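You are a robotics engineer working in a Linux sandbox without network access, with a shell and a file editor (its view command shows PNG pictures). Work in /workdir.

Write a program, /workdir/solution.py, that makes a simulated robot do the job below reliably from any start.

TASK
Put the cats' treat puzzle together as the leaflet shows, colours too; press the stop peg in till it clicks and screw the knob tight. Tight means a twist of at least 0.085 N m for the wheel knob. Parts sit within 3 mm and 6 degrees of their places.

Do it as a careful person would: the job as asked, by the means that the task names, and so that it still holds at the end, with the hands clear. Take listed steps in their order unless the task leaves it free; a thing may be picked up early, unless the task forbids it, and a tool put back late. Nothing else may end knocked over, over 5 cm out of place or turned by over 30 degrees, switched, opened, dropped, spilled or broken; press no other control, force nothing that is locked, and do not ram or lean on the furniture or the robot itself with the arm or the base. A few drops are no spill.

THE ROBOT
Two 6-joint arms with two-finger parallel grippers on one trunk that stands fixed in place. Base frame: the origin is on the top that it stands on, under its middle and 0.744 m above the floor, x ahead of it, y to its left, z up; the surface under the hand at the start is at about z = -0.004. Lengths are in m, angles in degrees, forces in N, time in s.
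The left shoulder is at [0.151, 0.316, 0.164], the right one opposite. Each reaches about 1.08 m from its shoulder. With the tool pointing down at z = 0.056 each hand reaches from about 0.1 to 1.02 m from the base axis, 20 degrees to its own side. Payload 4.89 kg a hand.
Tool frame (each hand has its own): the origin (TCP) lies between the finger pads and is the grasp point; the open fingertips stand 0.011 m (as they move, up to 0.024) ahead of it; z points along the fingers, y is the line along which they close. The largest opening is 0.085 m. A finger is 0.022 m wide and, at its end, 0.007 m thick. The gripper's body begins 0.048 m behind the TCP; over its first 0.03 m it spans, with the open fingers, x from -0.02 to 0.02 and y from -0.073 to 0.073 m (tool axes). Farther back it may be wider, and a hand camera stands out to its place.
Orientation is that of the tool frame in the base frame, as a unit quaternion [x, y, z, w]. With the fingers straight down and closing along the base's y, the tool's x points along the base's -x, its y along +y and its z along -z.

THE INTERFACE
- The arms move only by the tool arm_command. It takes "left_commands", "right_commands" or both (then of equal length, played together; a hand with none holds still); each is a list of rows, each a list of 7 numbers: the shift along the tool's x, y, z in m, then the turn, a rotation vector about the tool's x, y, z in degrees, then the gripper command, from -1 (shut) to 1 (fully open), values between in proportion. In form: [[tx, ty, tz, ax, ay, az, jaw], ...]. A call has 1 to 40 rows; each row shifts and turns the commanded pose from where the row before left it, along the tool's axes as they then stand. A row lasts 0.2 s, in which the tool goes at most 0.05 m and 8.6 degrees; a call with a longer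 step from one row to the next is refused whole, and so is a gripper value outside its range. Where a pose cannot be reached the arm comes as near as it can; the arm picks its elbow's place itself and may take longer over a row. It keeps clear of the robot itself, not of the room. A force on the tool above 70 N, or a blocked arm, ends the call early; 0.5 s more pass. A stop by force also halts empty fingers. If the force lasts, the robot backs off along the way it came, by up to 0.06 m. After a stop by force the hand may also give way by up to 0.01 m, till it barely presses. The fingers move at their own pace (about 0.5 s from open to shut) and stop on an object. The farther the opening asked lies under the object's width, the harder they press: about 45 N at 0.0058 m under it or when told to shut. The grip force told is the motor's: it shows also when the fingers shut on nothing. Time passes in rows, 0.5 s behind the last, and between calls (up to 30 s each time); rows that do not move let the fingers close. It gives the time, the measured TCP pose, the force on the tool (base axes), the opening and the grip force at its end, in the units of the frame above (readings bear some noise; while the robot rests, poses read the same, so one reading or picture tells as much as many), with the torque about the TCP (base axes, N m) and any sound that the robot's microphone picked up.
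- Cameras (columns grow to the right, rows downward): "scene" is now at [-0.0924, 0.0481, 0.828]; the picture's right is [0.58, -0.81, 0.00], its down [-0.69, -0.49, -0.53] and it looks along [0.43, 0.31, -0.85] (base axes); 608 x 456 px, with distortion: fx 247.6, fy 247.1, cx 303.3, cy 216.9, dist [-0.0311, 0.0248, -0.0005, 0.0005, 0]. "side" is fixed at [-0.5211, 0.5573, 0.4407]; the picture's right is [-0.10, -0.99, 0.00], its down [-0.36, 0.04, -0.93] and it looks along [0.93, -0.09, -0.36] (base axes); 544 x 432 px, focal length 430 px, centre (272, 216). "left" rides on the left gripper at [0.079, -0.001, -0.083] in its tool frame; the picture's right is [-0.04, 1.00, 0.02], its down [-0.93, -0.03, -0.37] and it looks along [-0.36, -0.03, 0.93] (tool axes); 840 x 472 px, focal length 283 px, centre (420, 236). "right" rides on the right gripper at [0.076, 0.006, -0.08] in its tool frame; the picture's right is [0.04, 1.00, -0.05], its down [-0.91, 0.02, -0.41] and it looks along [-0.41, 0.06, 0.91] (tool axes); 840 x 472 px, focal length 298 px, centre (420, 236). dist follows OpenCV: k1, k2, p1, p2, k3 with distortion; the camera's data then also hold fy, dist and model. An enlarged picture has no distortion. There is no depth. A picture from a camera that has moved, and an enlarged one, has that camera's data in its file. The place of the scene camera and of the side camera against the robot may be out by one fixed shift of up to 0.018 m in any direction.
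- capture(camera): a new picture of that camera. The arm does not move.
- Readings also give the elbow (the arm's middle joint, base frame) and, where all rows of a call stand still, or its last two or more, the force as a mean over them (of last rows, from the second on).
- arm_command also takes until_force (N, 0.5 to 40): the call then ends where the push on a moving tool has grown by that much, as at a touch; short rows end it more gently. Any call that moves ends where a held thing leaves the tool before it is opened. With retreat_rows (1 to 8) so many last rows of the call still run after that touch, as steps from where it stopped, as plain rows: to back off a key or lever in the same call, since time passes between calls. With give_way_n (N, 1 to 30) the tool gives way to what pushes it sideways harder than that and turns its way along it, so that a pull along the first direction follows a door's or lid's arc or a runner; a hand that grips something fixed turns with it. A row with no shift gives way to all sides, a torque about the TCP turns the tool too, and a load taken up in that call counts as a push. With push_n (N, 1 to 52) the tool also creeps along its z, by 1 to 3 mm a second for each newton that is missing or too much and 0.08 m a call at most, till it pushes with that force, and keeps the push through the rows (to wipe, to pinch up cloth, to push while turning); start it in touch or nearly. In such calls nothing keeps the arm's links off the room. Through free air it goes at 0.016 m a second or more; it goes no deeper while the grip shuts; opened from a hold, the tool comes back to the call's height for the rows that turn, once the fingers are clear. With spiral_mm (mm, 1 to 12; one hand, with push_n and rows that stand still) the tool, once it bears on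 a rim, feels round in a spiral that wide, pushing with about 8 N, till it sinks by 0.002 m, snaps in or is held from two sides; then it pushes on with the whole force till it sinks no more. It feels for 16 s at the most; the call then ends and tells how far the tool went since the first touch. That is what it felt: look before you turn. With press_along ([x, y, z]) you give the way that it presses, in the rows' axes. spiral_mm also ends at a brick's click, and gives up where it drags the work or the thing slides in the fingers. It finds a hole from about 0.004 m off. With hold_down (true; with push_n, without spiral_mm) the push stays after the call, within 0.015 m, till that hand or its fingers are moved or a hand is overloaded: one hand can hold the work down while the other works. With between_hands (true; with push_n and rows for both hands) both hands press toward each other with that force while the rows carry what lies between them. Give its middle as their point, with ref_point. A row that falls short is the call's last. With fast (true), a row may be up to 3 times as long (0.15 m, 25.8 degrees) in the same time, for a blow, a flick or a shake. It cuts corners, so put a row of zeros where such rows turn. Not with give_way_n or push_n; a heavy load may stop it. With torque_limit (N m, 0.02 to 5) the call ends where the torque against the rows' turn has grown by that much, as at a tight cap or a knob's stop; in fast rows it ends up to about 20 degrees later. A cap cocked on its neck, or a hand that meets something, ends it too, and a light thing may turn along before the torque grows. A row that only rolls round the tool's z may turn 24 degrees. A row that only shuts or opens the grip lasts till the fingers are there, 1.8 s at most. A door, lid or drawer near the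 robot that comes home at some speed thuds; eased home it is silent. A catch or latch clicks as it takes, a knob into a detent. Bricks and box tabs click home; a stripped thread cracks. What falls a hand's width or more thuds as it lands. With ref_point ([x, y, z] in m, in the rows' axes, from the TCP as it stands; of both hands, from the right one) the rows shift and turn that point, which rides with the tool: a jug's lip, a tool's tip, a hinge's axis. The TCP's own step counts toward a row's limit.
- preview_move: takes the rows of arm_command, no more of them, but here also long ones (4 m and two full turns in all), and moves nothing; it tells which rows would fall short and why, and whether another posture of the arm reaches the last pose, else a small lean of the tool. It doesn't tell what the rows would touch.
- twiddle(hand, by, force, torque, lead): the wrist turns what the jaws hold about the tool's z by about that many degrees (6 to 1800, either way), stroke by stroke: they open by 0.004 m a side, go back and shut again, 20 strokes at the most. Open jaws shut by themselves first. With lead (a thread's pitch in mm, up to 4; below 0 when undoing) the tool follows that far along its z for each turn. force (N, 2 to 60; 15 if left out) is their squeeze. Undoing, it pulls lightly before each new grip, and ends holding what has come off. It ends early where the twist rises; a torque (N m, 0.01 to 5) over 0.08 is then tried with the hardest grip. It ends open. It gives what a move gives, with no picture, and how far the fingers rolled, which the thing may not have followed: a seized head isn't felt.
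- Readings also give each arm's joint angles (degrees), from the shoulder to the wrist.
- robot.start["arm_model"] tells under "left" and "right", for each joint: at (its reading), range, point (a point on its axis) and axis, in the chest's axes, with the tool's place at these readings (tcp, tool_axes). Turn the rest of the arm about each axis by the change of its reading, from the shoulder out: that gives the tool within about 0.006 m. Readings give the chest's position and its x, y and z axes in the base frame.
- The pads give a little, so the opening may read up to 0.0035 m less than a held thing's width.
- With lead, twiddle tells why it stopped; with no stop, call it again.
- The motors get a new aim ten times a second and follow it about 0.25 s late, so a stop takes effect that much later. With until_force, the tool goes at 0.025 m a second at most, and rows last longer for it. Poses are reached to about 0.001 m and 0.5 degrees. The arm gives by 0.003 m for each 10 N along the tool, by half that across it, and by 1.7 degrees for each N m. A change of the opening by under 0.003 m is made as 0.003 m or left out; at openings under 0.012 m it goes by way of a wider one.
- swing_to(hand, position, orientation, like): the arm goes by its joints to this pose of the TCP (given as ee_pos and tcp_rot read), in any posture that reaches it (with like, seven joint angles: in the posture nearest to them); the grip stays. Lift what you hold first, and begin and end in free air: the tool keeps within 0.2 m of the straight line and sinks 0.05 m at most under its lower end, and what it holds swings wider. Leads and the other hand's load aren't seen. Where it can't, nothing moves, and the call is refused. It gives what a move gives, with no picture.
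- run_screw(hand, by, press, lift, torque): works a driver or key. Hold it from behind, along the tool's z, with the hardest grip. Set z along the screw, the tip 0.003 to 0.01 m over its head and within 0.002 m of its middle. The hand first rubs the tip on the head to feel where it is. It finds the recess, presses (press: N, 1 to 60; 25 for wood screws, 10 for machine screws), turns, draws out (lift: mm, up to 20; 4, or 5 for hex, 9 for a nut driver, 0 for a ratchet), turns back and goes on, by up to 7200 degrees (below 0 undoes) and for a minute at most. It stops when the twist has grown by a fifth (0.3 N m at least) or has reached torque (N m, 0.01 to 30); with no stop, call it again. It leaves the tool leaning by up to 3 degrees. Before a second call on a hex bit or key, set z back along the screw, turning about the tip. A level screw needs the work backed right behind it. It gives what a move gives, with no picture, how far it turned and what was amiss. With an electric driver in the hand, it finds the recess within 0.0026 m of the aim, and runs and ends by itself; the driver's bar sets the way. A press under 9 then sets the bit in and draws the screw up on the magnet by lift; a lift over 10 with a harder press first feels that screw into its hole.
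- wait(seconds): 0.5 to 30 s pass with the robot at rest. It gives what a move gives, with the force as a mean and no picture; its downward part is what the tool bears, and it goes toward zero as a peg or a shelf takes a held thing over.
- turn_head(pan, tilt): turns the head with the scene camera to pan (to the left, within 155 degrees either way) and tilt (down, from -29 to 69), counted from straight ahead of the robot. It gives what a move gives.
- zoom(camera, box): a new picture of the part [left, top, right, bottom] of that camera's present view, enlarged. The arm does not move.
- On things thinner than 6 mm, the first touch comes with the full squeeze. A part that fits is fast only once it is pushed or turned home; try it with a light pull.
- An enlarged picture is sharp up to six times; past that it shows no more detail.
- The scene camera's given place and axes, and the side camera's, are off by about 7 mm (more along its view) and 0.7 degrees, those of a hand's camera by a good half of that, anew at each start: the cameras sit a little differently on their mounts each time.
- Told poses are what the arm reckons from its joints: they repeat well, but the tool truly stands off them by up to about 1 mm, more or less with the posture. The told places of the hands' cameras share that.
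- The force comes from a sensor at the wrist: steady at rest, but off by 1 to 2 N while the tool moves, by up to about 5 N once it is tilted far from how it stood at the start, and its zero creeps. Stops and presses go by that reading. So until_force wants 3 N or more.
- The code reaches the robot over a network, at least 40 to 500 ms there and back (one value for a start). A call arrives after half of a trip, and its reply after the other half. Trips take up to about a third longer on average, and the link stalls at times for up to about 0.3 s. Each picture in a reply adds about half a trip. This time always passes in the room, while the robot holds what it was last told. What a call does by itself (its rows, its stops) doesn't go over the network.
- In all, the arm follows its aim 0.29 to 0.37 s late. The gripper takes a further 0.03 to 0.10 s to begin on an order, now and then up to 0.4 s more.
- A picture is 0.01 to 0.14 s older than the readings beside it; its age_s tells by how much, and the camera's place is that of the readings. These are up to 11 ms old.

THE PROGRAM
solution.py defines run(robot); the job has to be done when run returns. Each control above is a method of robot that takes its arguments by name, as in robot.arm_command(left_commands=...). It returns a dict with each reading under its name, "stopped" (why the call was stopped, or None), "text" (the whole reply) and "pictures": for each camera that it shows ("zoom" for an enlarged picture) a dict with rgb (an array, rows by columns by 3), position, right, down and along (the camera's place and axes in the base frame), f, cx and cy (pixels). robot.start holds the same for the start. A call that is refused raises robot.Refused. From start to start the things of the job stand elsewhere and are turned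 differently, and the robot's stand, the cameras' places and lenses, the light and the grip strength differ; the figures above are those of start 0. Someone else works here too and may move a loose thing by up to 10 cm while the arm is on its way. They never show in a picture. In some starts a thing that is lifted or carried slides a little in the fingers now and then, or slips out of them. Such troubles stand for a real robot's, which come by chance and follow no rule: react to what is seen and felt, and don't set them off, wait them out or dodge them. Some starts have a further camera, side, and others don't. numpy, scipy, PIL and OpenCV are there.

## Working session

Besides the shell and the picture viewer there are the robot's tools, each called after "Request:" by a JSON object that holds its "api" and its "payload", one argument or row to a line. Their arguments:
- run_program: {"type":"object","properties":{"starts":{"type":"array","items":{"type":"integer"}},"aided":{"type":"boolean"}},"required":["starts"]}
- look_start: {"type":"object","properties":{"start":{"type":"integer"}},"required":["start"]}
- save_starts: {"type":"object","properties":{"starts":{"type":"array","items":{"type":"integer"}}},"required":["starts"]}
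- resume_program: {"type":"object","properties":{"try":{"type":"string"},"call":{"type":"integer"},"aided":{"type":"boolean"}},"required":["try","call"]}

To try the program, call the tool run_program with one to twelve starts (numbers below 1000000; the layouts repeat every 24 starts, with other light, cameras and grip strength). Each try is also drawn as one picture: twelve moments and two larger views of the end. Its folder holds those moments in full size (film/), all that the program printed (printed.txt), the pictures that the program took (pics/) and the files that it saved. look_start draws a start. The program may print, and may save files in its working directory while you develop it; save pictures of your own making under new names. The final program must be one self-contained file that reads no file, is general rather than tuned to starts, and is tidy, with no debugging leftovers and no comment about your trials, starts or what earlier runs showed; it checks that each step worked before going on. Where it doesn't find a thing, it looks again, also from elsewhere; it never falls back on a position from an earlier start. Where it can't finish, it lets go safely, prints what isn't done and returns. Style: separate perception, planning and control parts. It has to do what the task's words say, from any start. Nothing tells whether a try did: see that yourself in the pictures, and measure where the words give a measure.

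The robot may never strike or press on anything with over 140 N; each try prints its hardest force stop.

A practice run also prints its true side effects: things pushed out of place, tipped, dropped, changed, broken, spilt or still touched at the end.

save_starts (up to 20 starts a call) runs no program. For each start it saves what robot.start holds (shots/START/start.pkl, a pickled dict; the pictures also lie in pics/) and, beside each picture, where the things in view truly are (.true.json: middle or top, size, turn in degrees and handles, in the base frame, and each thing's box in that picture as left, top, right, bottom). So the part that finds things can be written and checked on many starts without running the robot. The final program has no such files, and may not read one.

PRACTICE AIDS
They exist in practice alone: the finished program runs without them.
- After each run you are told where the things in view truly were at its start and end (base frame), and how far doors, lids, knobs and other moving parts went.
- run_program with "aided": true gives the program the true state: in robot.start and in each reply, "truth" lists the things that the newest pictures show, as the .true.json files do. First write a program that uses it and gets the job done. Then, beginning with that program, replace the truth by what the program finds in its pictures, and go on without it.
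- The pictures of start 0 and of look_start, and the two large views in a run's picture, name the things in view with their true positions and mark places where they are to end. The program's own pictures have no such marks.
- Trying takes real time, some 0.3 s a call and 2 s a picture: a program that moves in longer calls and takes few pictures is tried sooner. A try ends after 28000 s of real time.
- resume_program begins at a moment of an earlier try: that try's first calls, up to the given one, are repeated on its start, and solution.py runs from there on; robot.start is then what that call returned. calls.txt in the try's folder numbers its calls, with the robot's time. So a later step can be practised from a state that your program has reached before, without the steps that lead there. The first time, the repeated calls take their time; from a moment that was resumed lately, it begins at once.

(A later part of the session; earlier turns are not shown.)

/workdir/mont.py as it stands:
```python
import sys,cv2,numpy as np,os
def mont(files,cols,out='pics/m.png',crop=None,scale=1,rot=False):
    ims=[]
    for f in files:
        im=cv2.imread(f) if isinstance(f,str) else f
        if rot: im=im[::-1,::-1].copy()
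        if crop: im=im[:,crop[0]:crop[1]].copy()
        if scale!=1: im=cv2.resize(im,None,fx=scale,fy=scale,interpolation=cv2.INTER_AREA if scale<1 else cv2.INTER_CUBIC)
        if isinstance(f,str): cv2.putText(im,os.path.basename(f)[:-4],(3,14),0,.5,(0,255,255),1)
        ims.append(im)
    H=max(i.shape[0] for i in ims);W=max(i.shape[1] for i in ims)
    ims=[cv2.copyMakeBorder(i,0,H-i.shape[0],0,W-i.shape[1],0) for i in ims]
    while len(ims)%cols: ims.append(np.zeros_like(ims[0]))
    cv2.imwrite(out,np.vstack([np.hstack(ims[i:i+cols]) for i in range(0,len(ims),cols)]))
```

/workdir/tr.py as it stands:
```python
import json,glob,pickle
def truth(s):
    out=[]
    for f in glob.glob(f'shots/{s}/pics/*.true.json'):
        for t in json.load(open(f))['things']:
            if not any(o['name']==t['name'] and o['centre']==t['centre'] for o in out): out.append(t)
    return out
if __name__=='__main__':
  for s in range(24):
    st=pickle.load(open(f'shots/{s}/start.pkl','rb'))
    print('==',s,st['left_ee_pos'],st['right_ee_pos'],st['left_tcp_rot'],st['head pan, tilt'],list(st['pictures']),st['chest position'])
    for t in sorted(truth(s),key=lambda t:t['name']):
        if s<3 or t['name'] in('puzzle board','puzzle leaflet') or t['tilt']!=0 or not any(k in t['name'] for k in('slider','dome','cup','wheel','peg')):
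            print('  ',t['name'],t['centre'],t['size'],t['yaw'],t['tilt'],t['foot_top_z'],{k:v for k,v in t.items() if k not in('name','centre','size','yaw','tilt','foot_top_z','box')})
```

View /workdir/pics/m.png

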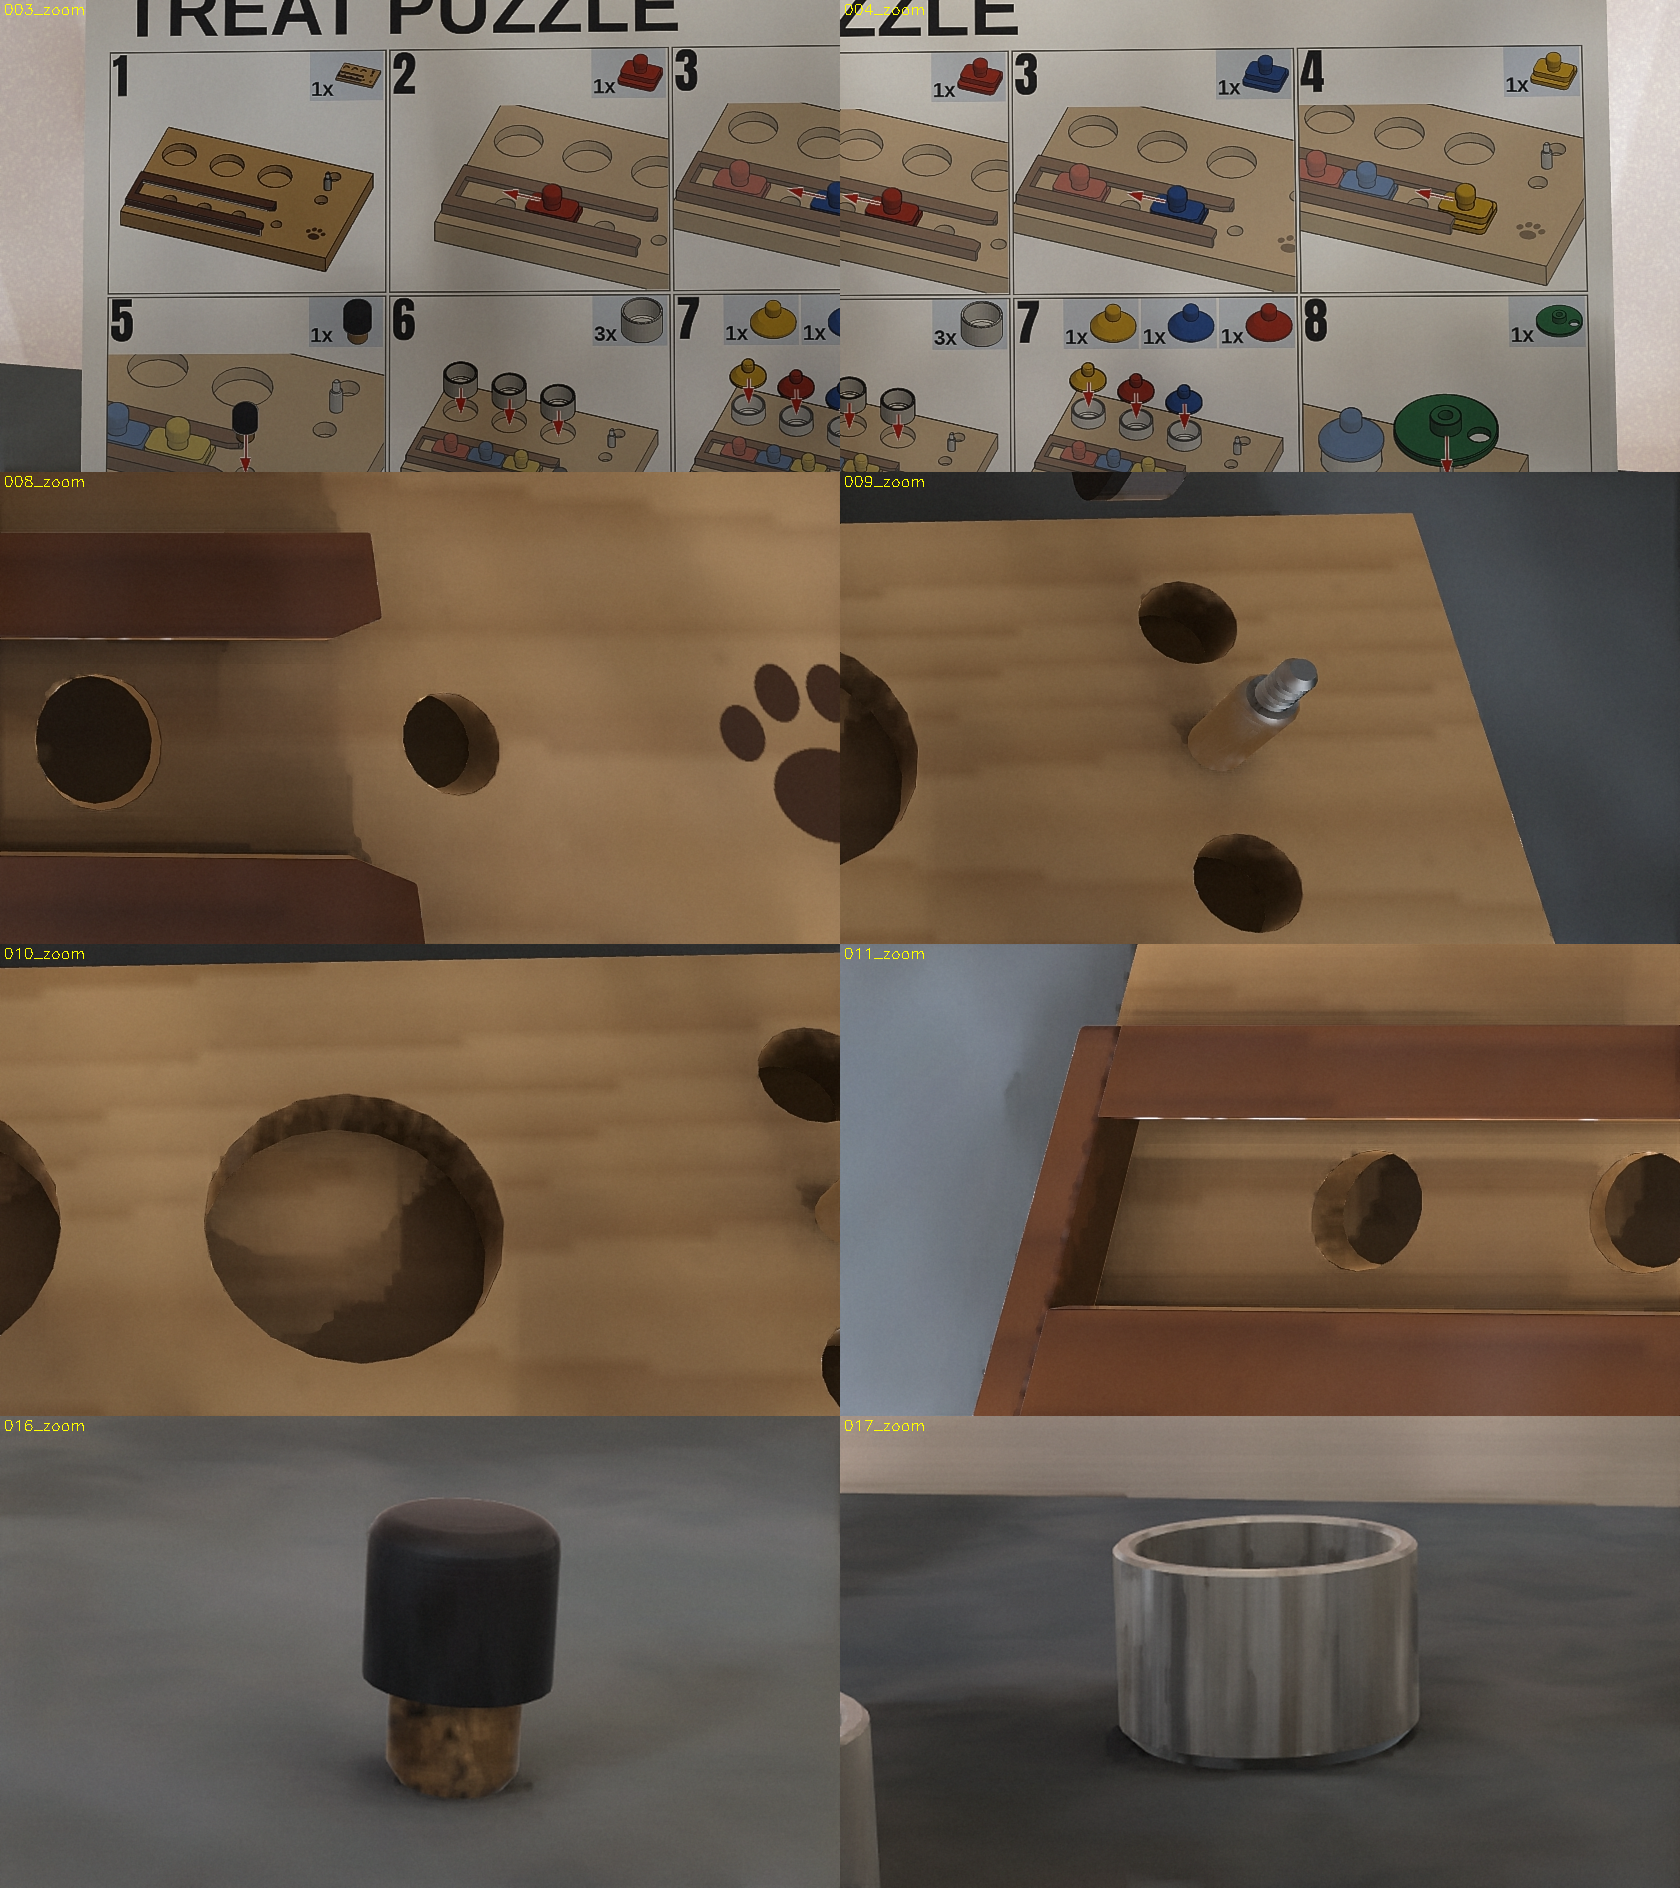

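View /workdir/pics/m2.png

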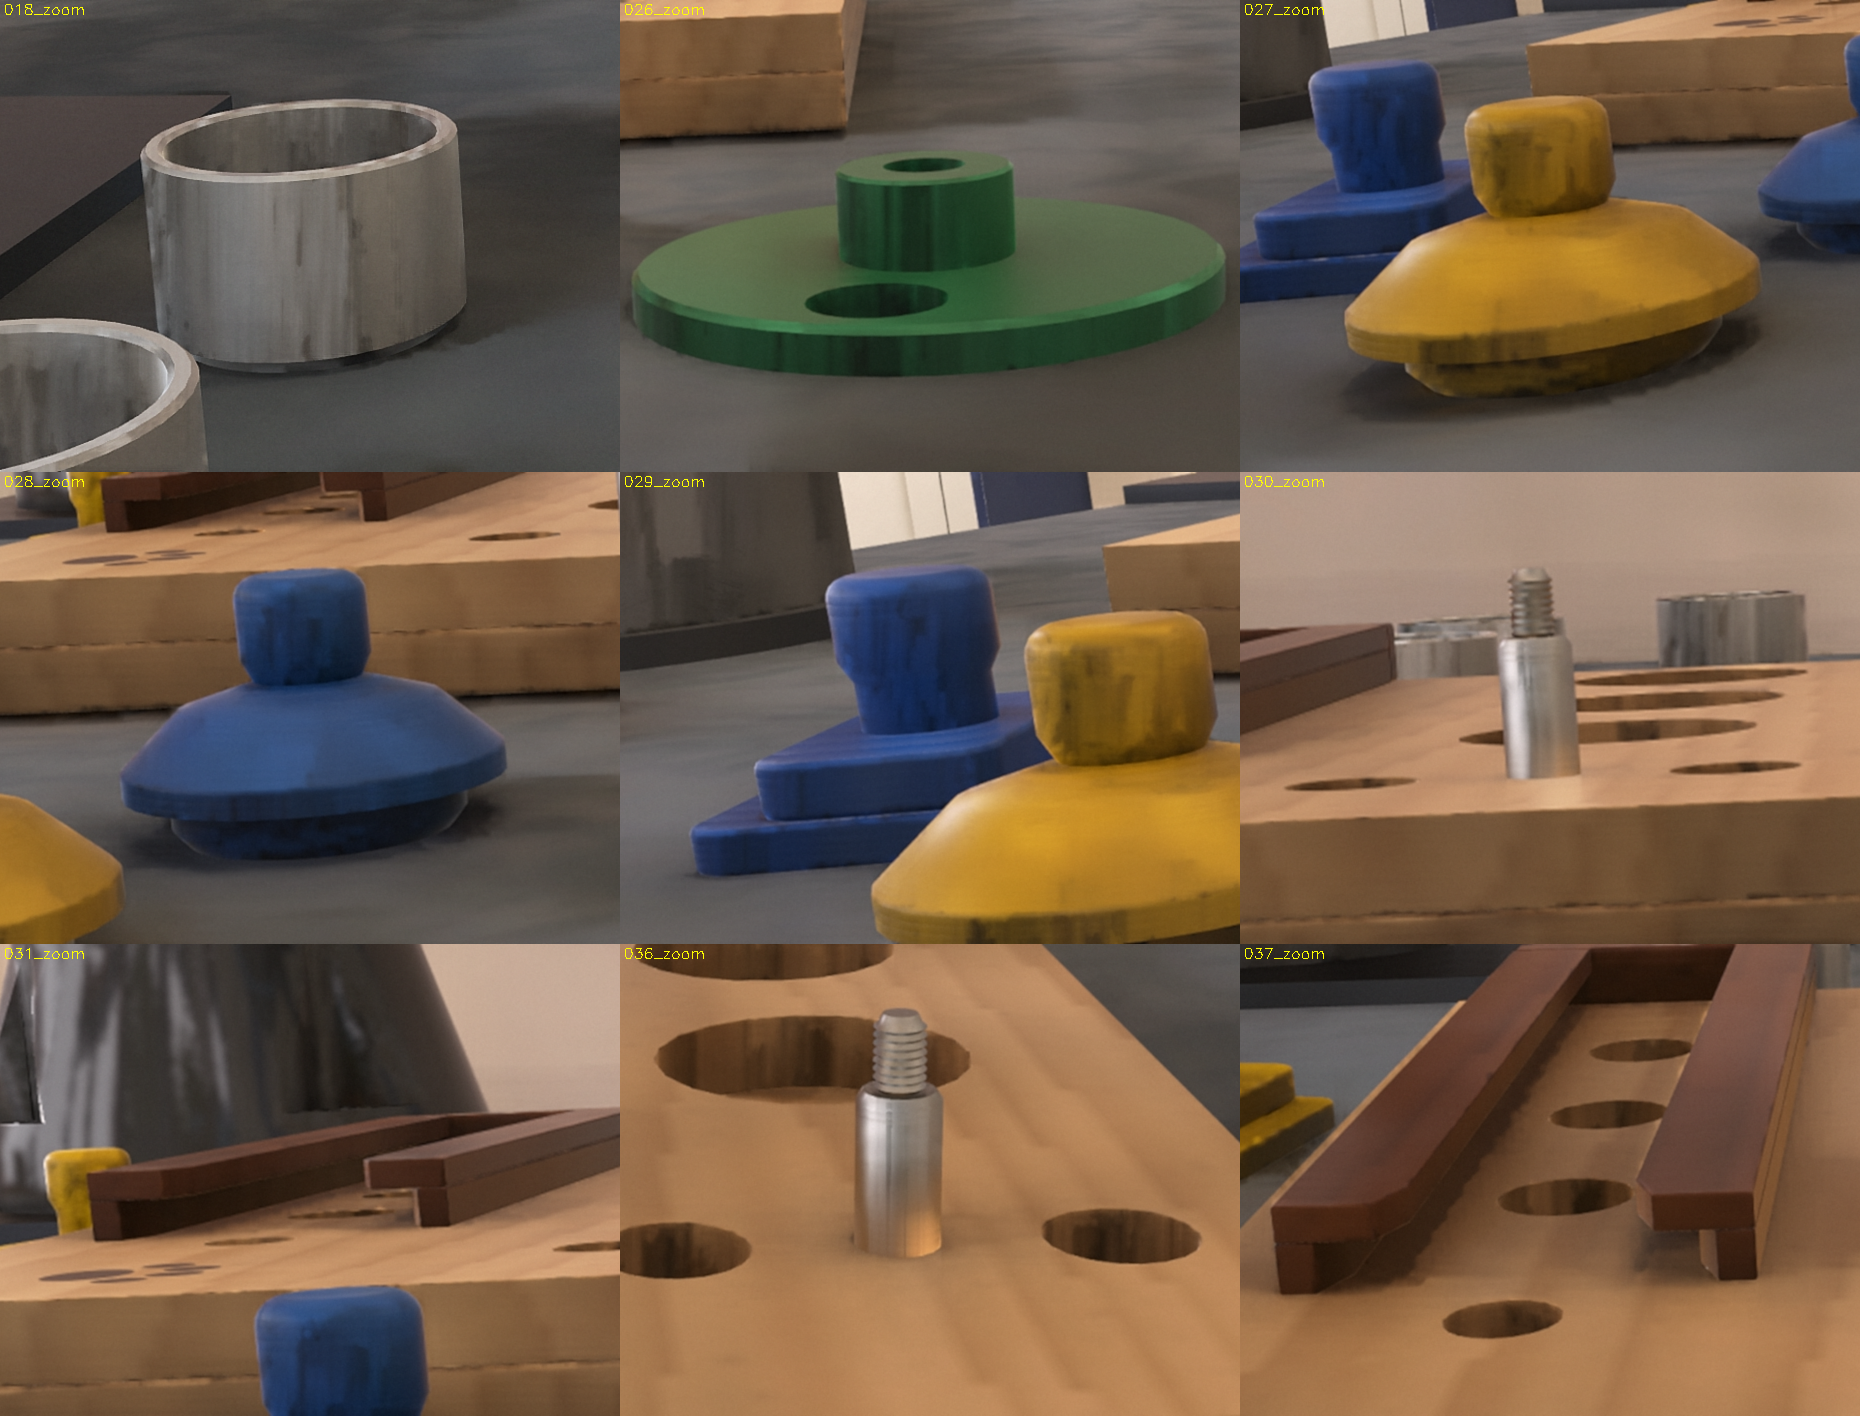

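Request:
{"api": "save_starts", "payload": {
  "starts": [24,34,58,36,43,1000,1001,1002]
}}

```text
shots/24: start.pkl, pics/000_scene.true.json, pics/000_right.true.json, pics/000_left.true.json, pics/000_side.true.json
shots/34: start.pkl, pics/000_scene.true.json, pics/000_right.true.json, pics/000_left.true.json, pics/000_side.true.json
shots/58: start.pkl, pics/000_scene.true.json, pics/000_right.true.json, pics/000_left.true.json, pics/000_side.true.json
shots/36: start.pkl, pics/000_scene.true.json, pics/000_right.true.json, pics/000_left.true.json, pics/000_side.true.json
shots/43: start.pkl, pics/000_scene.true.json, pics/000_right.true.json, pics/000_left.true.json, pics/000_side.true.json
shots/1000: start.pkl, pics/000_scene.true.json, pics/000_right.true.json, pics/000_left.true.json, pics/000_side.true.json
shots/1001: start.pkl, pics/000_scene.true.json, pics/000_right.true.json, pics/000_left.true.json, pics/000_side.true.json
shots/1002: start.pkl, pics/000_scene.true.json, pics/000_right.true.json, pics/000_left.true.json, pics/000_side.true.json
```

```bash
cd /workdir; python3 -c "
from tr import *
for s in (0,24,10,34,58,12,36,16,1000):
    st=pickle.load(open(f'shots/{s}/start.pkl','rb'))
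    print(s,st['left_ee_pos'],st['right_ee_pos'],list(st['pictures']),st['pictures']['scene']['position'],[(t['name'],t['centre'],t['size'][0],t['yaw'],t['tilt']) for t in truth(s) if t['name'] in('puzzle board','red dome','stop peg')])
from mont import *
mont([f'shots/{s}/pics/000_side.png' for s in (2,5,7,10,12,19,20,21,22)],3)
"
```

```text
0 [0.3941, 0.5331, 0.3298] [0.4666, 0.0861, 0.3177] ['scene', 'right', 'left', 'side'] [-0.0924  0.0481  0.828 ] [('puzzle board', [0.391, 0.407, 0.024], 0.314, -124.0, 0), ('red dome', [0.69, 0.766, 0.014], 0.052, -118.0, 0), ('stop peg', [0.516, 0.569, 0.011], 0.021, -106.0, 0)]
24 [0.35, 0.8964, 0.2587] [0.47, 0.0704, 0.2481] ['scene', 'right', 'left', 'side'] [-0.0811  0.0321  0.8302] [('puzzle board', [0.391, 0.407, 0.024], 0.314, -124.0, 0), ('red dome', [0.69, 0.765, 0.014], 0.052, -118.0, 0), ('stop peg', [0.516, 0.568, 0.011], 0.021, -106.0, 0)]
10 [0.5562, 0.0718, 0.3156] [0.6372, -0.4567, 0.3066] ['scene', 'right', 'left', 'side'] [-0.0978  0.0201  0.8137] [('puzzle board', [0.245, 0.055, 0.019], 0.284, -90.0, 0), ('red dome', [0.337, 0.256, 0.011], 0.047, -136.0, 0), ('stop peg', [0.364, 0.4, 0.008], 0.019, -119.0, 0)]
34 [0.5911, 0.0713, 0.2746] [0.5738, -0.4714, 0.2888] ['scene', 'right', 'left', 'side'] [-0.0863  0.0131  0.8207] [('puzzle board', [0.245, 0.055, 0.019], 0.284, -90.0, 0), ('red dome', [0.337, 0.256, 0.011], 0.047, -136.0, 0), ('stop peg', [0.364, 0.4, 0.008], 0.019, -119.0, 0)]
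58 [0.5506, 0.1089, 0.3216] [0.5631, -0.4787, 0.2602] ['scene', 'right', 'left', 'side'] [-0.0898  0.0194  0.8191] [('puzzle board', [0.245, 0.055, 0.019], 0.284, -90.0, 0), ('red dome', [0.337, 0.256, 0.011], 0.047, -136.0, 0), ('stop peg', [0.364, 0.4, 0.008], 0.019, -119.0, 0)]
12 [0.2072, 0.9201, 0.2914] [0.4746, 0.0129, 0.2797] ['scene', 'right', 'left', 'side'] [-0.0898  0.0287  0.8216] [('puzzle board', [0.26, 0.346, 0.025], 0.284, -116.0, 0), ('red dome', [0.509, 0.458, 0.016], 0.047, -171.0, 0), ('stop peg', [0.109, 0.117, 0.014], 0.019, -150.0, 0)]
36 [0.2068, 0.9195, 0.2989] [0.4706, 0.0606, 0.2479] ['scene', 'right', 'left', 'side'] [-0.1006  0.0446  0.8203] [('puzzle board', [0.26, 0.346, 0.025], 0.284, -116.0, 0), ('red dome', [0.509, 0.458, 0.016], 0.047, -171.0, 0), ('stop peg', [0.109, 0.117, 0.014], 0.019, -150.0, 0)]
16 [0.3135, 0.7859, 0.2621] [0.385, 0.0534, 0.3228] ['scene', 'right', 'left', 'side'] [-0.0963  0.0422  0.822 ] [('puzzle board', [0.312, 0.315, 0.025], 0.29, -128.0, 0), ('red dome', [0.545, 0.377, 0.016], 0.048, -145.0, 0), ('stop peg', [0.074, 0.121, 0.013], 0.019, -135.0, 0)]
1000 [0.3834, 0.5489, 0.352] [0.4742, 0.0208, 0.2927] ['scene', 'right', 'left', 'side'] [-0.0956  0.0389  0.821 ] [('puzzle board', [0.312, 0.315, 0.025], 0.29, -128.0, 0), ('red dome', [0.545, 0.377, 0.016], 0.048, -145.0, 0), ('stop peg', [0.074, 0.121, 0.013], 0.019, -135.0, 0)]
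```

View /workdir/pics/m.png

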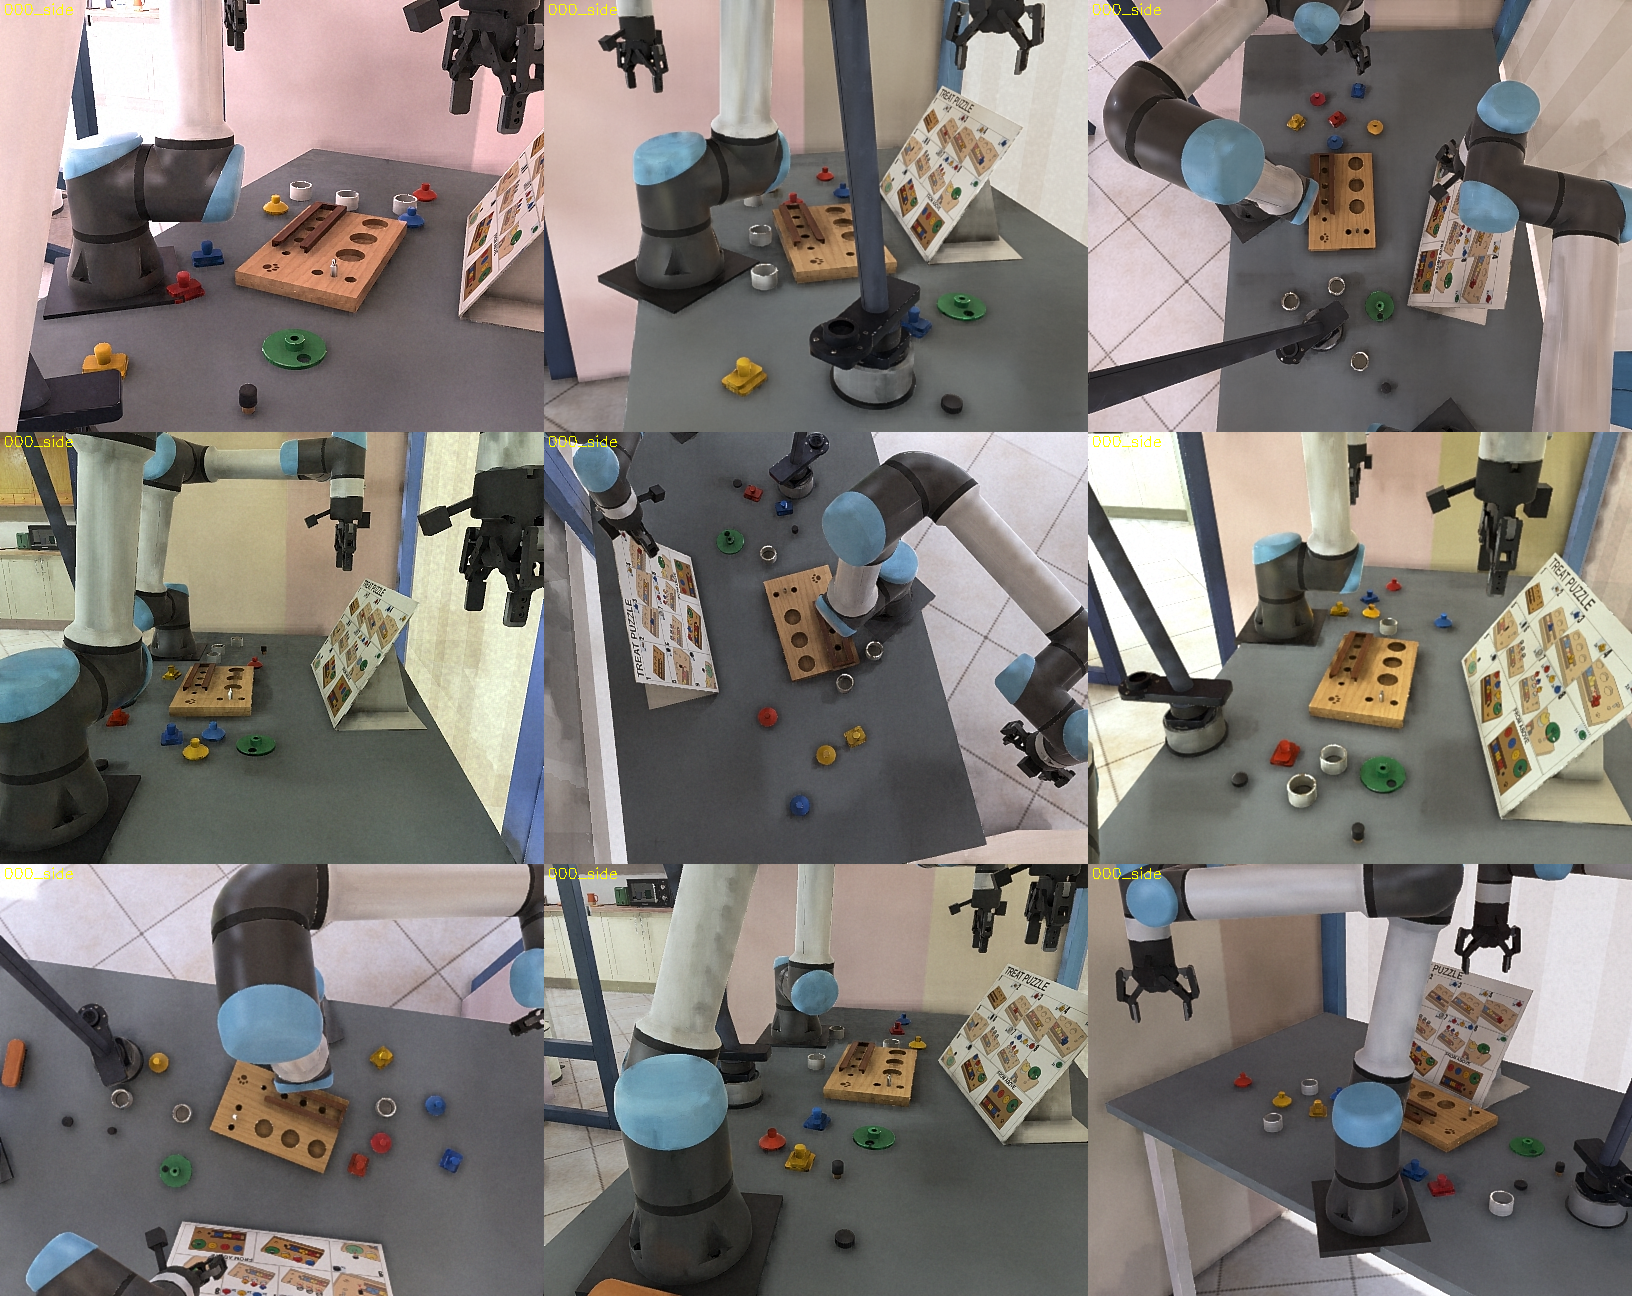

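```bash
cd /workdir; cat > ut.py <<'E'
import json,cv2,numpy as np
def load(p):
    c={k:(np.array(v) if isinstance(v,list) else v) for k,v in json.load(open(p+'.json')).items()}
    c['rgb']=cv2.imread(p+'.png')[:,:,::-1].copy(); return c
def proj(c,P):
    d=np.asarray(P)-c['position']; z=d@c['along']
    return np.stack([c['cx']+c['f']*(d@c['right'])/z,c['cy']+c['f']*(d@c['down'])/z],-1)
def rect(c,o,ex,ey,xr,yr,res):
    X,Y=np.meshgrid(np.arange(*xr,res),np.arange(yr[1],yr[0],-res))
    uv=proj(c,np.array(o)+X[...,None]*np.array(ex)+Y[...,None]*np.array(ey)).astype(np.float32)
    return cv2.remap(c['rgb'][:,:,::-1].copy(),uv[...,0],uv[...,1],cv2.INTER_CUBIC)
def grid(im,xr,yr,res,step=0.01):
    for x in np.arange(np.ceil(xr[0]/step),xr[1]/step):
        u=int(round((x*step-xr[0])/res)); 
        for y in np.arange(np.ceil(yr[0]/step),yr[1]/step):
            v=int(round((yr[1]-y*step)/res)); cv2.circle(im,(u,v),1,(255,255,0),-1)
            cv2.putText(im,str(int(round(y*step*1000))),(0,v+4),0,.4,(0,255,255))
        cv2.putText(im,str(int(round(x*step*1000))),(u-10,10),0,.35,(0,255,255))
    return im
E
python3 -c "
from ut import *
c=load('runs/003_start10/pics/010_left')
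s=.947
xr=(-.16,.16);yr=(-.105,.105)
a=grid(rect(c,[.245,.055,.0168],[0,-s,0],[s,0,0],xr,yr,.00025),xr,yr,.00025)
im=cv2.imread('runs/003_start10/pics/005_zoom.png')[::-1,::-1].copy()
src=np.float32([[359.5,246],[679.5,244],[665,436],[355,436.5]])
dst=np.float32([[40,40],[1240,40],[1240,800],[40,800]])
b=grid(cv2.warpPerspective(im,cv2.getPerspectiveTransform(src,dst),a.shape[1::-1],flags=cv2.INTER_CUBIC),xr,yr,.00025)
cv2.imwrite('pics/m.png',np.vstack([a,b]))
"
```

```text
(no output)
```

View /workdir/pics/m.png

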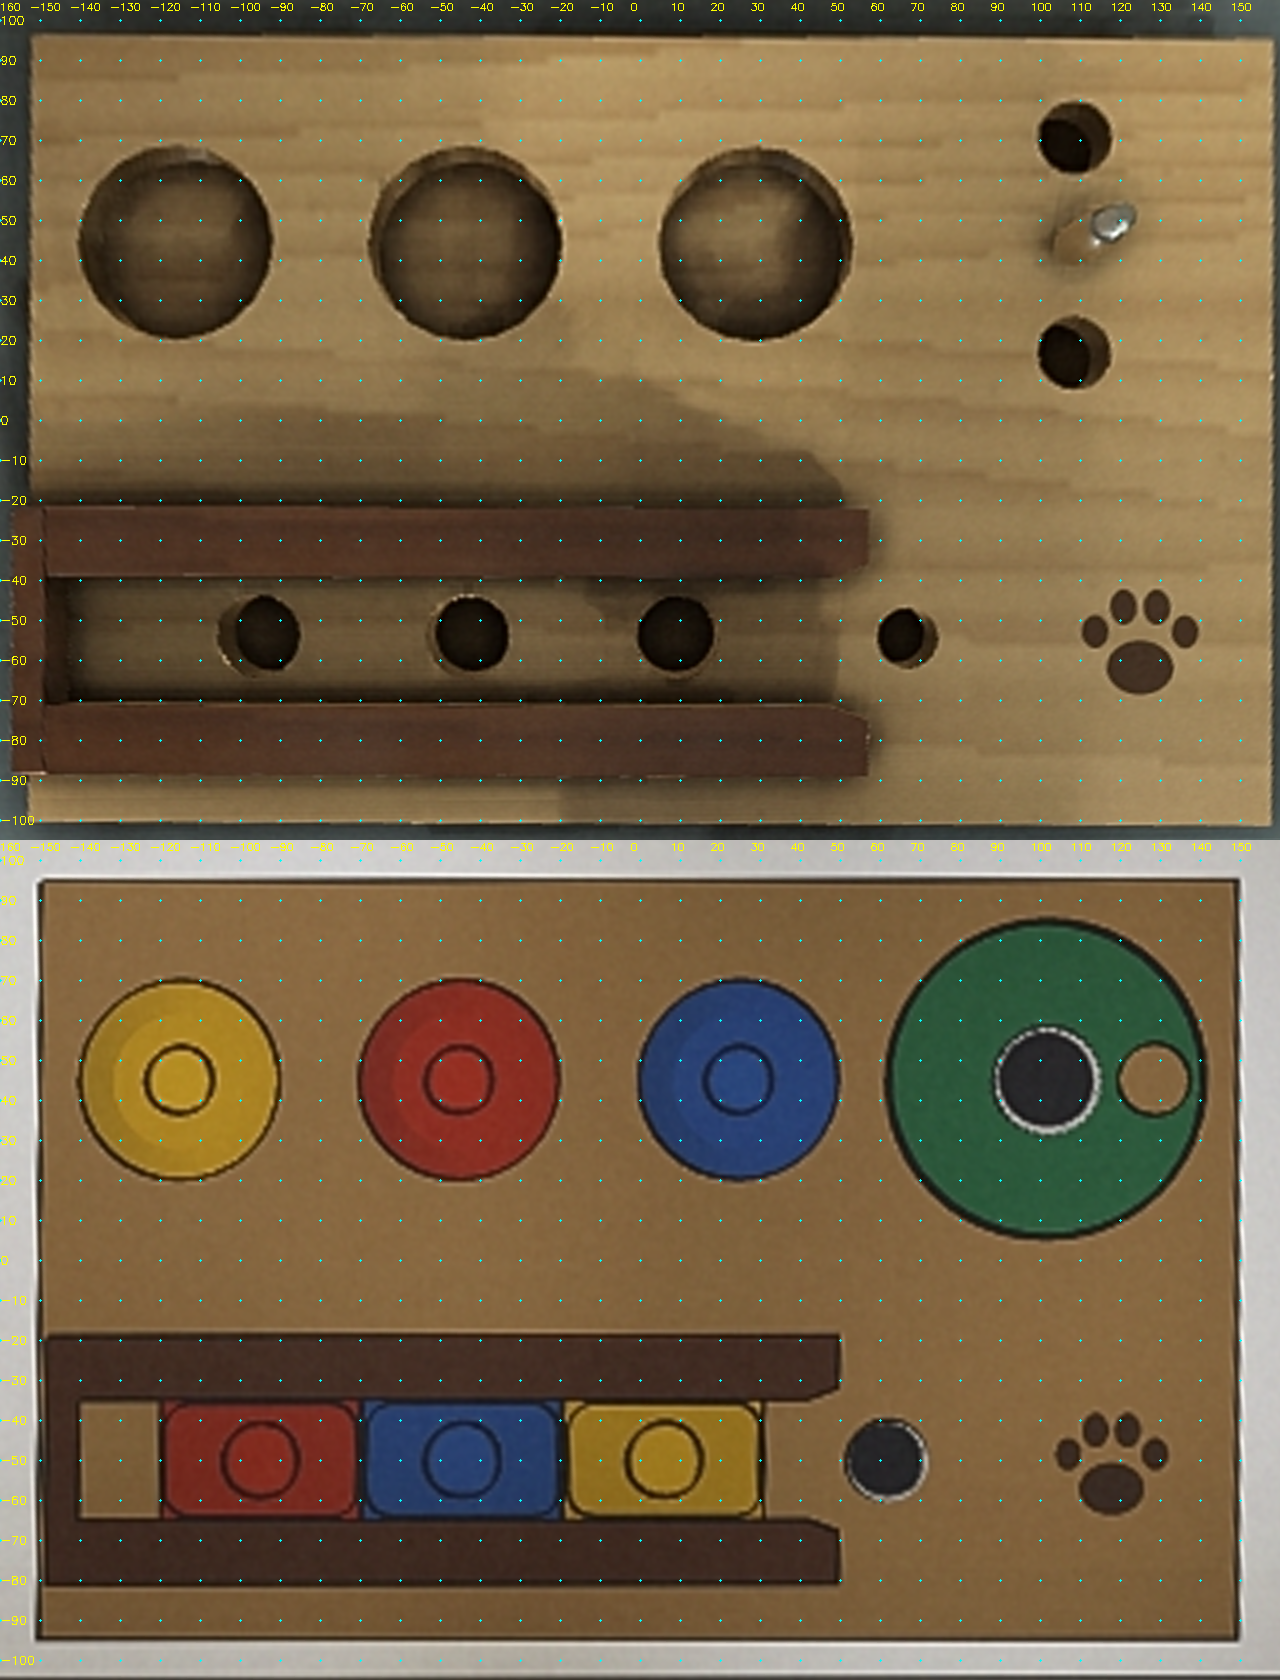

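```bash
mkdir -p /workdir/src; cd /workdir; cat > src/00_head.py <<'E'
"""Assembles the cats' treat puzzle with two arms, their hand cameras and the head camera."""
import itertools
from dataclasses import dataclass, field, replace

import cv2
import numpy as np
from scipy import ndimage
from scipy.optimize import least_squares
from scipy.spatial.transform import Rotation

MM = 0.001
X, Y, Z = np.eye(3)


class Setback(Exception):
    """A step did not work out; the job may try it again."""


# ======================================================================================
# Geometry
# ======================================================================================

def unit(v):
    return v / np.maximum(np.linalg.norm(v, axis=-1, keepdims=True), 1e-12)


def wrap(angle, period=360.0):
    return (angle + period / 2) % period - period / 2


def turn(axis, degrees):
    return Rotation.from_rotvec(np.radians(degrees) * np.asarray(axis, float)).as_matrix()


def pose(position=(0, 0, 0), axes=np.eye(3)):
    frame = np.eye(4)
    frame[:3, :3], frame[:3, 3] = axes, position
    return frame


def upright(position, yaw=0.0):
    return pose(position, turn(Z, yaw))


def small_pose(six):
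    """Pose from a shift in mm and a rotation vector in degrees."""
    return pose(np.asarray(six[:3]) * MM, cv2.Rodrigues(np.radians(six[3:6]))[0])


def inverse(frame):
    return pose(-frame[:3, :3].T @ frame[:3, 3], frame[:3, :3].T)


def shifted(frame, shift):
    return pose(frame[:3, 3] + shift, frame[:3, :3])


def apply(frame, points):
    return np.asarray(points, float) @ frame[:3, :3].T + frame[:3, 3]


def heading(vector):
    return np.degrees(np.arctan2(vector[1], vector[0]))


def yaw_of(frame):
    return heading(frame[:3, 0])


def lean_of(frame):
    return np.degrees(np.arccos(np.clip(frame[2, 2], -1, 1)))


def gap(a, b):
    """Distance and angle between two poses."""
    cosine = (np.trace(a[:3, :3].T @ b[:3, :3]) - 1) / 2
    return np.linalg.norm(a[:3, 3] - b[:3, 3]), np.degrees(np.arccos(np.clip(cosine, -1, 1)))


def straight(a, b, step=0.04, angle=8.0):
    """Poses along the straight way from a (left out) to b."""
    distance, swing = gap(a, b)
    count = int(max(1, np.ceil(distance / step), np.ceil(swing / angle)))
    spin = Rotation.from_matrix(a[:3, :3].T @ b[:3, :3]).as_rotvec()
    return [pose(a[:3, 3] + (b[:3, 3] - a[:3, 3]) * k, a[:3, :3] @ cv2.Rodrigues(spin * k)[0])
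            for k in np.arange(1, count + 1) / count]


E
cat > src/40_kin.py <<'E'
# ======================================================================================
# Planning: the arms and the room
# ======================================================================================

def chain(a, b, count):
    """Evenly spaced points from a to b, for each of several postures."""
    return a[:, None] + (b - a)[:, None] * np.linspace(0, 1, count)[None, :, None]


class Kinematics:
    """Closed-form model of one arm, elbow up and wrist as it stands at the start."""

    def __init__(self, model, chest):
        points = np.array(model["point"]) + chest
        self.base = points[0]
        self.side = np.sign(model["axis"][0][2])
        self.limits = np.delete(model["range"], 2, axis=0)
        across = np.array(model["axis"][1])
        self.shoulder_offset = (points[1] - points[0]) @ across
        self.forearm_offset = (points[4] - points[0]) @ across
        self.wrist_offset = (points[5] - points[0]) @ across
        self.upper = np.linalg.norm(points[3] - points[1])
        self.fore = np.linalg.norm(np.cross(points[4] - points[3], across))
        self.wrist = abs((points[6] - points[5]) @ model["axis"][5])
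        self.hand = abs((np.array(model["tcp"]) + chest - points[5]) @ model["axis"][6])

    @staticmethod
    def _plane(azimuth):
        zero = np.zeros_like(azimuth)
        return (np.stack([np.cos(azimuth), np.sin(azimuth), zero], -1),
                np.stack([-np.sin(azimuth), np.cos(azimuth), zero], -1))

    def solve(self, poses):
        """Joint angles (degrees) for each tool pose; NaN where there are none."""
        poses = np.reshape(poses, (-1, 4, 4))
        tool_x, tool_z = poses[:, :3, 0], poses[:, :3, 2]
        centre = poses[:, :3, 3] - self.hand * tool_z - self.base
        with np.errstate(invalid="ignore"):
            azimuth = np.arctan2(centre[:, 1], centre[:, 0]) - np.arcsin(
                self.wrist_offset / np.hypot(centre[:, 0], centre[:, 1]))
            out, across = self._plane(azimuth)
            link = unit(np.cross(tool_z, across))
            joint = centre - self.wrist * link
            far, high = (joint * out).sum(1), joint[:, 2]
            elbow = np.arccos((far ** 2 + high ** 2 - self.upper ** 2 - self.fore ** 2)
                              / (2 * self.upper * self.fore))
            shoulder = np.arctan2(far, high) - np.arctan2(
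                self.fore * np.sin(elbow), self.upper + self.fore * np.cos(elbow))
            pitch = np.arctan2(-link[:, 2], (link * out).sum(1))
            swing = np.pi / 2 - self.side * np.arcsin((tool_z * across).sum(1))
            roll = np.arctan2((np.cross(-link, tool_x) * tool_z).sum(1), -(link * tool_x).sum(1))
        angles = np.degrees(np.stack([self.side * azimuth, shoulder, elbow, shoulder + elbow - pitch,
                                      swing, self.side * roll], 1))
        angles[:, 0] = wrap(angles[:, 0])
        return angles

    def slack(self, angles):
        """Degrees left to the nearest joint limit or singular posture."""
        low, high = self.limits.T.copy()
        low[2], low[4], high[4] = 14.0, 20.0, 160.0
        return np.nan_to_num(np.minimum(angles - low, high - angles).min(1), nan=-180.0)

    def skeleton(self, angles):
        """Corner points of the arm from the base to the wrist centre, and the tool poses."""
        q = np.radians(np.reshape(angles, (-1, 6))).T[:, :, None]
        out, across = self._plane(self.side * q[0, :, 0])
        base = np.broadcast_to(self.base, out.shape)
        shoulder = base + self.shoulder_offset * across
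        elbow = shoulder + self.upper * (np.sin(q[1]) * out + np.cos(q[1]) * Z)
        inner = elbow + (self.forearm_offset - self.shoulder_offset) * across
        first = inner + self.fore * (np.sin(q[1] + q[2]) * out + np.cos(q[1] + q[2]) * Z)
        second = first + (self.wrist_offset - self.forearm_offset) * across
        pitch, swing, roll = q[1] + q[2] - q[3], self.side * (np.pi / 2 - q[4]), self.side * q[5]
        link = np.cos(pitch) * out - np.sin(pitch) * Z
        centre = second + self.wrist * link
        tool_z = np.cos(swing) * np.cross(across, link) + np.sin(swing) * across
        tool_x = -np.cos(roll) * link - np.sin(roll) * np.cross(tool_z, link)
        tools = np.tile(np.eye(4), (len(out), 1, 1))
        tools[:, :3] = np.stack([tool_x, np.cross(tool_z, tool_x), tool_z, centre + self.hand * tool_z], -1)
        return (base, shoulder, elbow, inner, first, second, centre), tools


E
cat > /tmp/t.py <<'E'
exec(open('src/00_head.py').read()+open('src/40_kin.py').read())
import pickle
np.set_printoptions(precision=4,suppress=True)
for s in (0,10,12):
  st=pickle.load(open(f'shots/{s}/start.pkl','rb'))
  for h in('left','right'):
    k=Kinematics(st['arm_model'][h],np.array(st['chest position']))
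    T=pose(st[h+'_ee_pos'],Rotation.from_quat(st[h+'_tcp_rot']).as_matrix())
    q=k.solve(T);print(q,st[h+'_joint angles'],gap(k.skeleton(q)[1][0],T))
print(vars(k))
k=Kinematics(st['arm_model']['left'],np.array(st['chest position']))
T=pose([0.401, 0.0599, 0.2602],Rotation.from_quat([0.0, 0.966, -0.001, 0.257]).as_matrix());q=k.solve(T);print(q,[40.0, -6.8, 0.0, 120.3, 137.2, 108.6, 36.1],gap(k.skeleton(q)[1][0],T))
E
python3 /tmp/t.py
```

```text
[[-41.0172 -21.8603 112.6001  90.7398  90.     -41.0172]] [-41.0, -22.9, 0.0, 110.5, 87.6, 90.0, -41.0] (np.float64(1.6653345369377348e-16), np.float64(0.0))
[[39.3056 18.904  74.7701 93.6741 90.     39.3056]] [39.3, 19.7, 0.0, 71.0, 90.6, 90.0, 39.3] (np.float64(1.3597399555105182e-16), np.float64(0.0))
[[22.2768 13.132  82.6511 95.7832 90.     22.2768]] [22.3, 13.6, 0.0, 79.3, 92.9, 90.0, 22.3] (np.float64(1.9229626863835638e-16), np.float64(0.0))
[[-17.012    9.6097  88.2866  97.8963  90.     -17.012 ]] [-17.1, 9.8, 0.0, 85.2, 95.0, 90.0, -17.1] (np.float64(1.1102230246251565e-16), np.float64(0.0))
[[-88.449    2.4804  98.5474 101.0248  90.1146 -88.5636]] [-88.4, 2.2, 0.0, 95.9, 98.0, 90.1, -88.5] (np.float64(1.2412670766236366e-16), np.float64(0.0))
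[[ 33.3262  12.9356  88.2286 101.1642  90.      33.3262]] [33.3, 13.1, 0.0, 85.1, 98.3, 90.0, 33.3] (np.float64(1.4663288263469633e-16), np.float64(1.2074182697257333e-06))
{'base': array([ 0.0601, -0.42  ,  0.1641]), 'side': np.float64(1.0), 'limits': array([[-170.,  170.],
       [ -95.,  112.],
       [   2.,  164.],
       [ -66.,  273.],
       [-170.,  170.],
       [-175.,  175.]]), 'shoulder_offset': np.float64(0.13798161999999997), 'forearm_offset': np.float64(0.006985269999999989), 'wrist_offset': np.float64(0.13398357), 'upper': np.float64(0.44479714477500853), 'fore': np.float64(0.3920209966527163), 'wrist': np.float64(0.10000273000000001), 'hand': np.float64(0.24200549000000005)}
[[ 39.9547  -5.3042 122.1497 140.613  108.5197  36.0247]] [40.0, -6.8, 0.0, 120.3, 137.2, 108.6, 36.1] (np.float64(1.716587549445839e-16), np.float64(2.091309789151873e-06))
```

```bash
cd /workdir; sed -i 's/self.upper = np.linalg.norm(points\[3\] - points\[1\])/self.upper = np.linalg.norm(np.cross(points[3] - points[1], across))/' src/40_kin.py; python3 /tmp/t.py | cut -c1-150 | grep '^\[\['; cat > /tmp/t2.py <<'E'
from ut import *
from mont import mont
ims=[]
for s in (5,19,22,20,12,7):
    c=load(f'shots/{s}/pics/000_side')
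    K=4
    im=cv2.resize(c['rgb'][:,:,::-1],None,fx=K,fy=K,interpolation=cv2.INTER_CUBIC)
    P=lambda p:tuple((proj(c,p)*K).astype(int))
    for z,r in((0,0.05),(0.06,0.05)):
        a=np.linspace(0,6.29,30); cv2.polylines(im,[(proj(c,np.c_[r*np.cos(a),r*np.sin(a),z+0*a])*K).astype(np.int32)],False,(0,255,0))
    cv2.line(im,P([0,0,0]),P([0,0,0.1]),(0,255,0));cv2.line(im,P([-0.1,0,0.1]),P([0.1,0,0.1]),(0,0,255));cv2.line(im,P([0,0,0.1]),P([-0.1,0,0.75]),(0,255,255))
    u,v=P([0,0,0.15]); im=cv2.copyMakeBorder(im,400,400,400,400,0)[v+400-400:v+800,u+100:u+700]
    ims.append(im)
mont(ims,3,scale=.8)
E
PYTHONPATH=. python3 /tmp/t2.py
```

```text
[[-41.0172 -22.8874 110.5266  87.6392  90.     -41.0172]] [-41.0, -22.9, 0.0, 110.5, 87.6, 90.0, -41.0] (np.float64(1.9229626863835638e-16), np.float6
[[39.3056 19.7059 70.9492 90.6551 90.     39.3056]] [39.3, 19.7, 0.0, 71.0, 90.6, 90.0, 39.3] (np.float64(1.1443916996305594e-16), np.float64(0.0))
[[22.2768 13.5445 79.3182 92.8627 90.     22.2768]] [22.3, 13.6, 0.0, 79.3, 92.9, 90.0, 22.3] (np.float64(1.4752290795525882e-16), np.float64(0.0))
[[-17.012    9.7564  85.2517  95.008   90.     -17.012 ]] [-17.1, 9.8, 0.0, 85.2, 95.0, 90.0, -17.1] (np.float64(1.1102230246251565e-16), np.float64(0
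[[-88.449    2.1492  95.9692  98.1153  90.1146 -88.5636]] [-88.4, 2.2, 0.0, 95.9, 98.0, 90.1, -88.5] (np.float64(1.2412670766236366e-16), np.float64(0
[[33.3262 13.085  85.1902 98.2752 90.     33.3262]] [33.3, 13.1, 0.0, 85.1, 98.3, 90.0, 33.3] (np.float64(3.273069708340169e-16), np.float64(1.2074182
[[ 39.9547  -6.8824 120.352  137.2372 108.5197  36.0247]] [40.0, -6.8, 0.0, 120.3, 137.2, 108.6, 36.1] (np.float64(2.498001805406602e-16), np.float64(Traceback (most recent call last):
  File "/tmp/t2.py", line 1, in <module>
    from ut import *
  File "/workdir/ut.py", line 1, in <module>
    import json,cv2,numpy as np
ModuleNotFoundError: No module named 'cv2'
```

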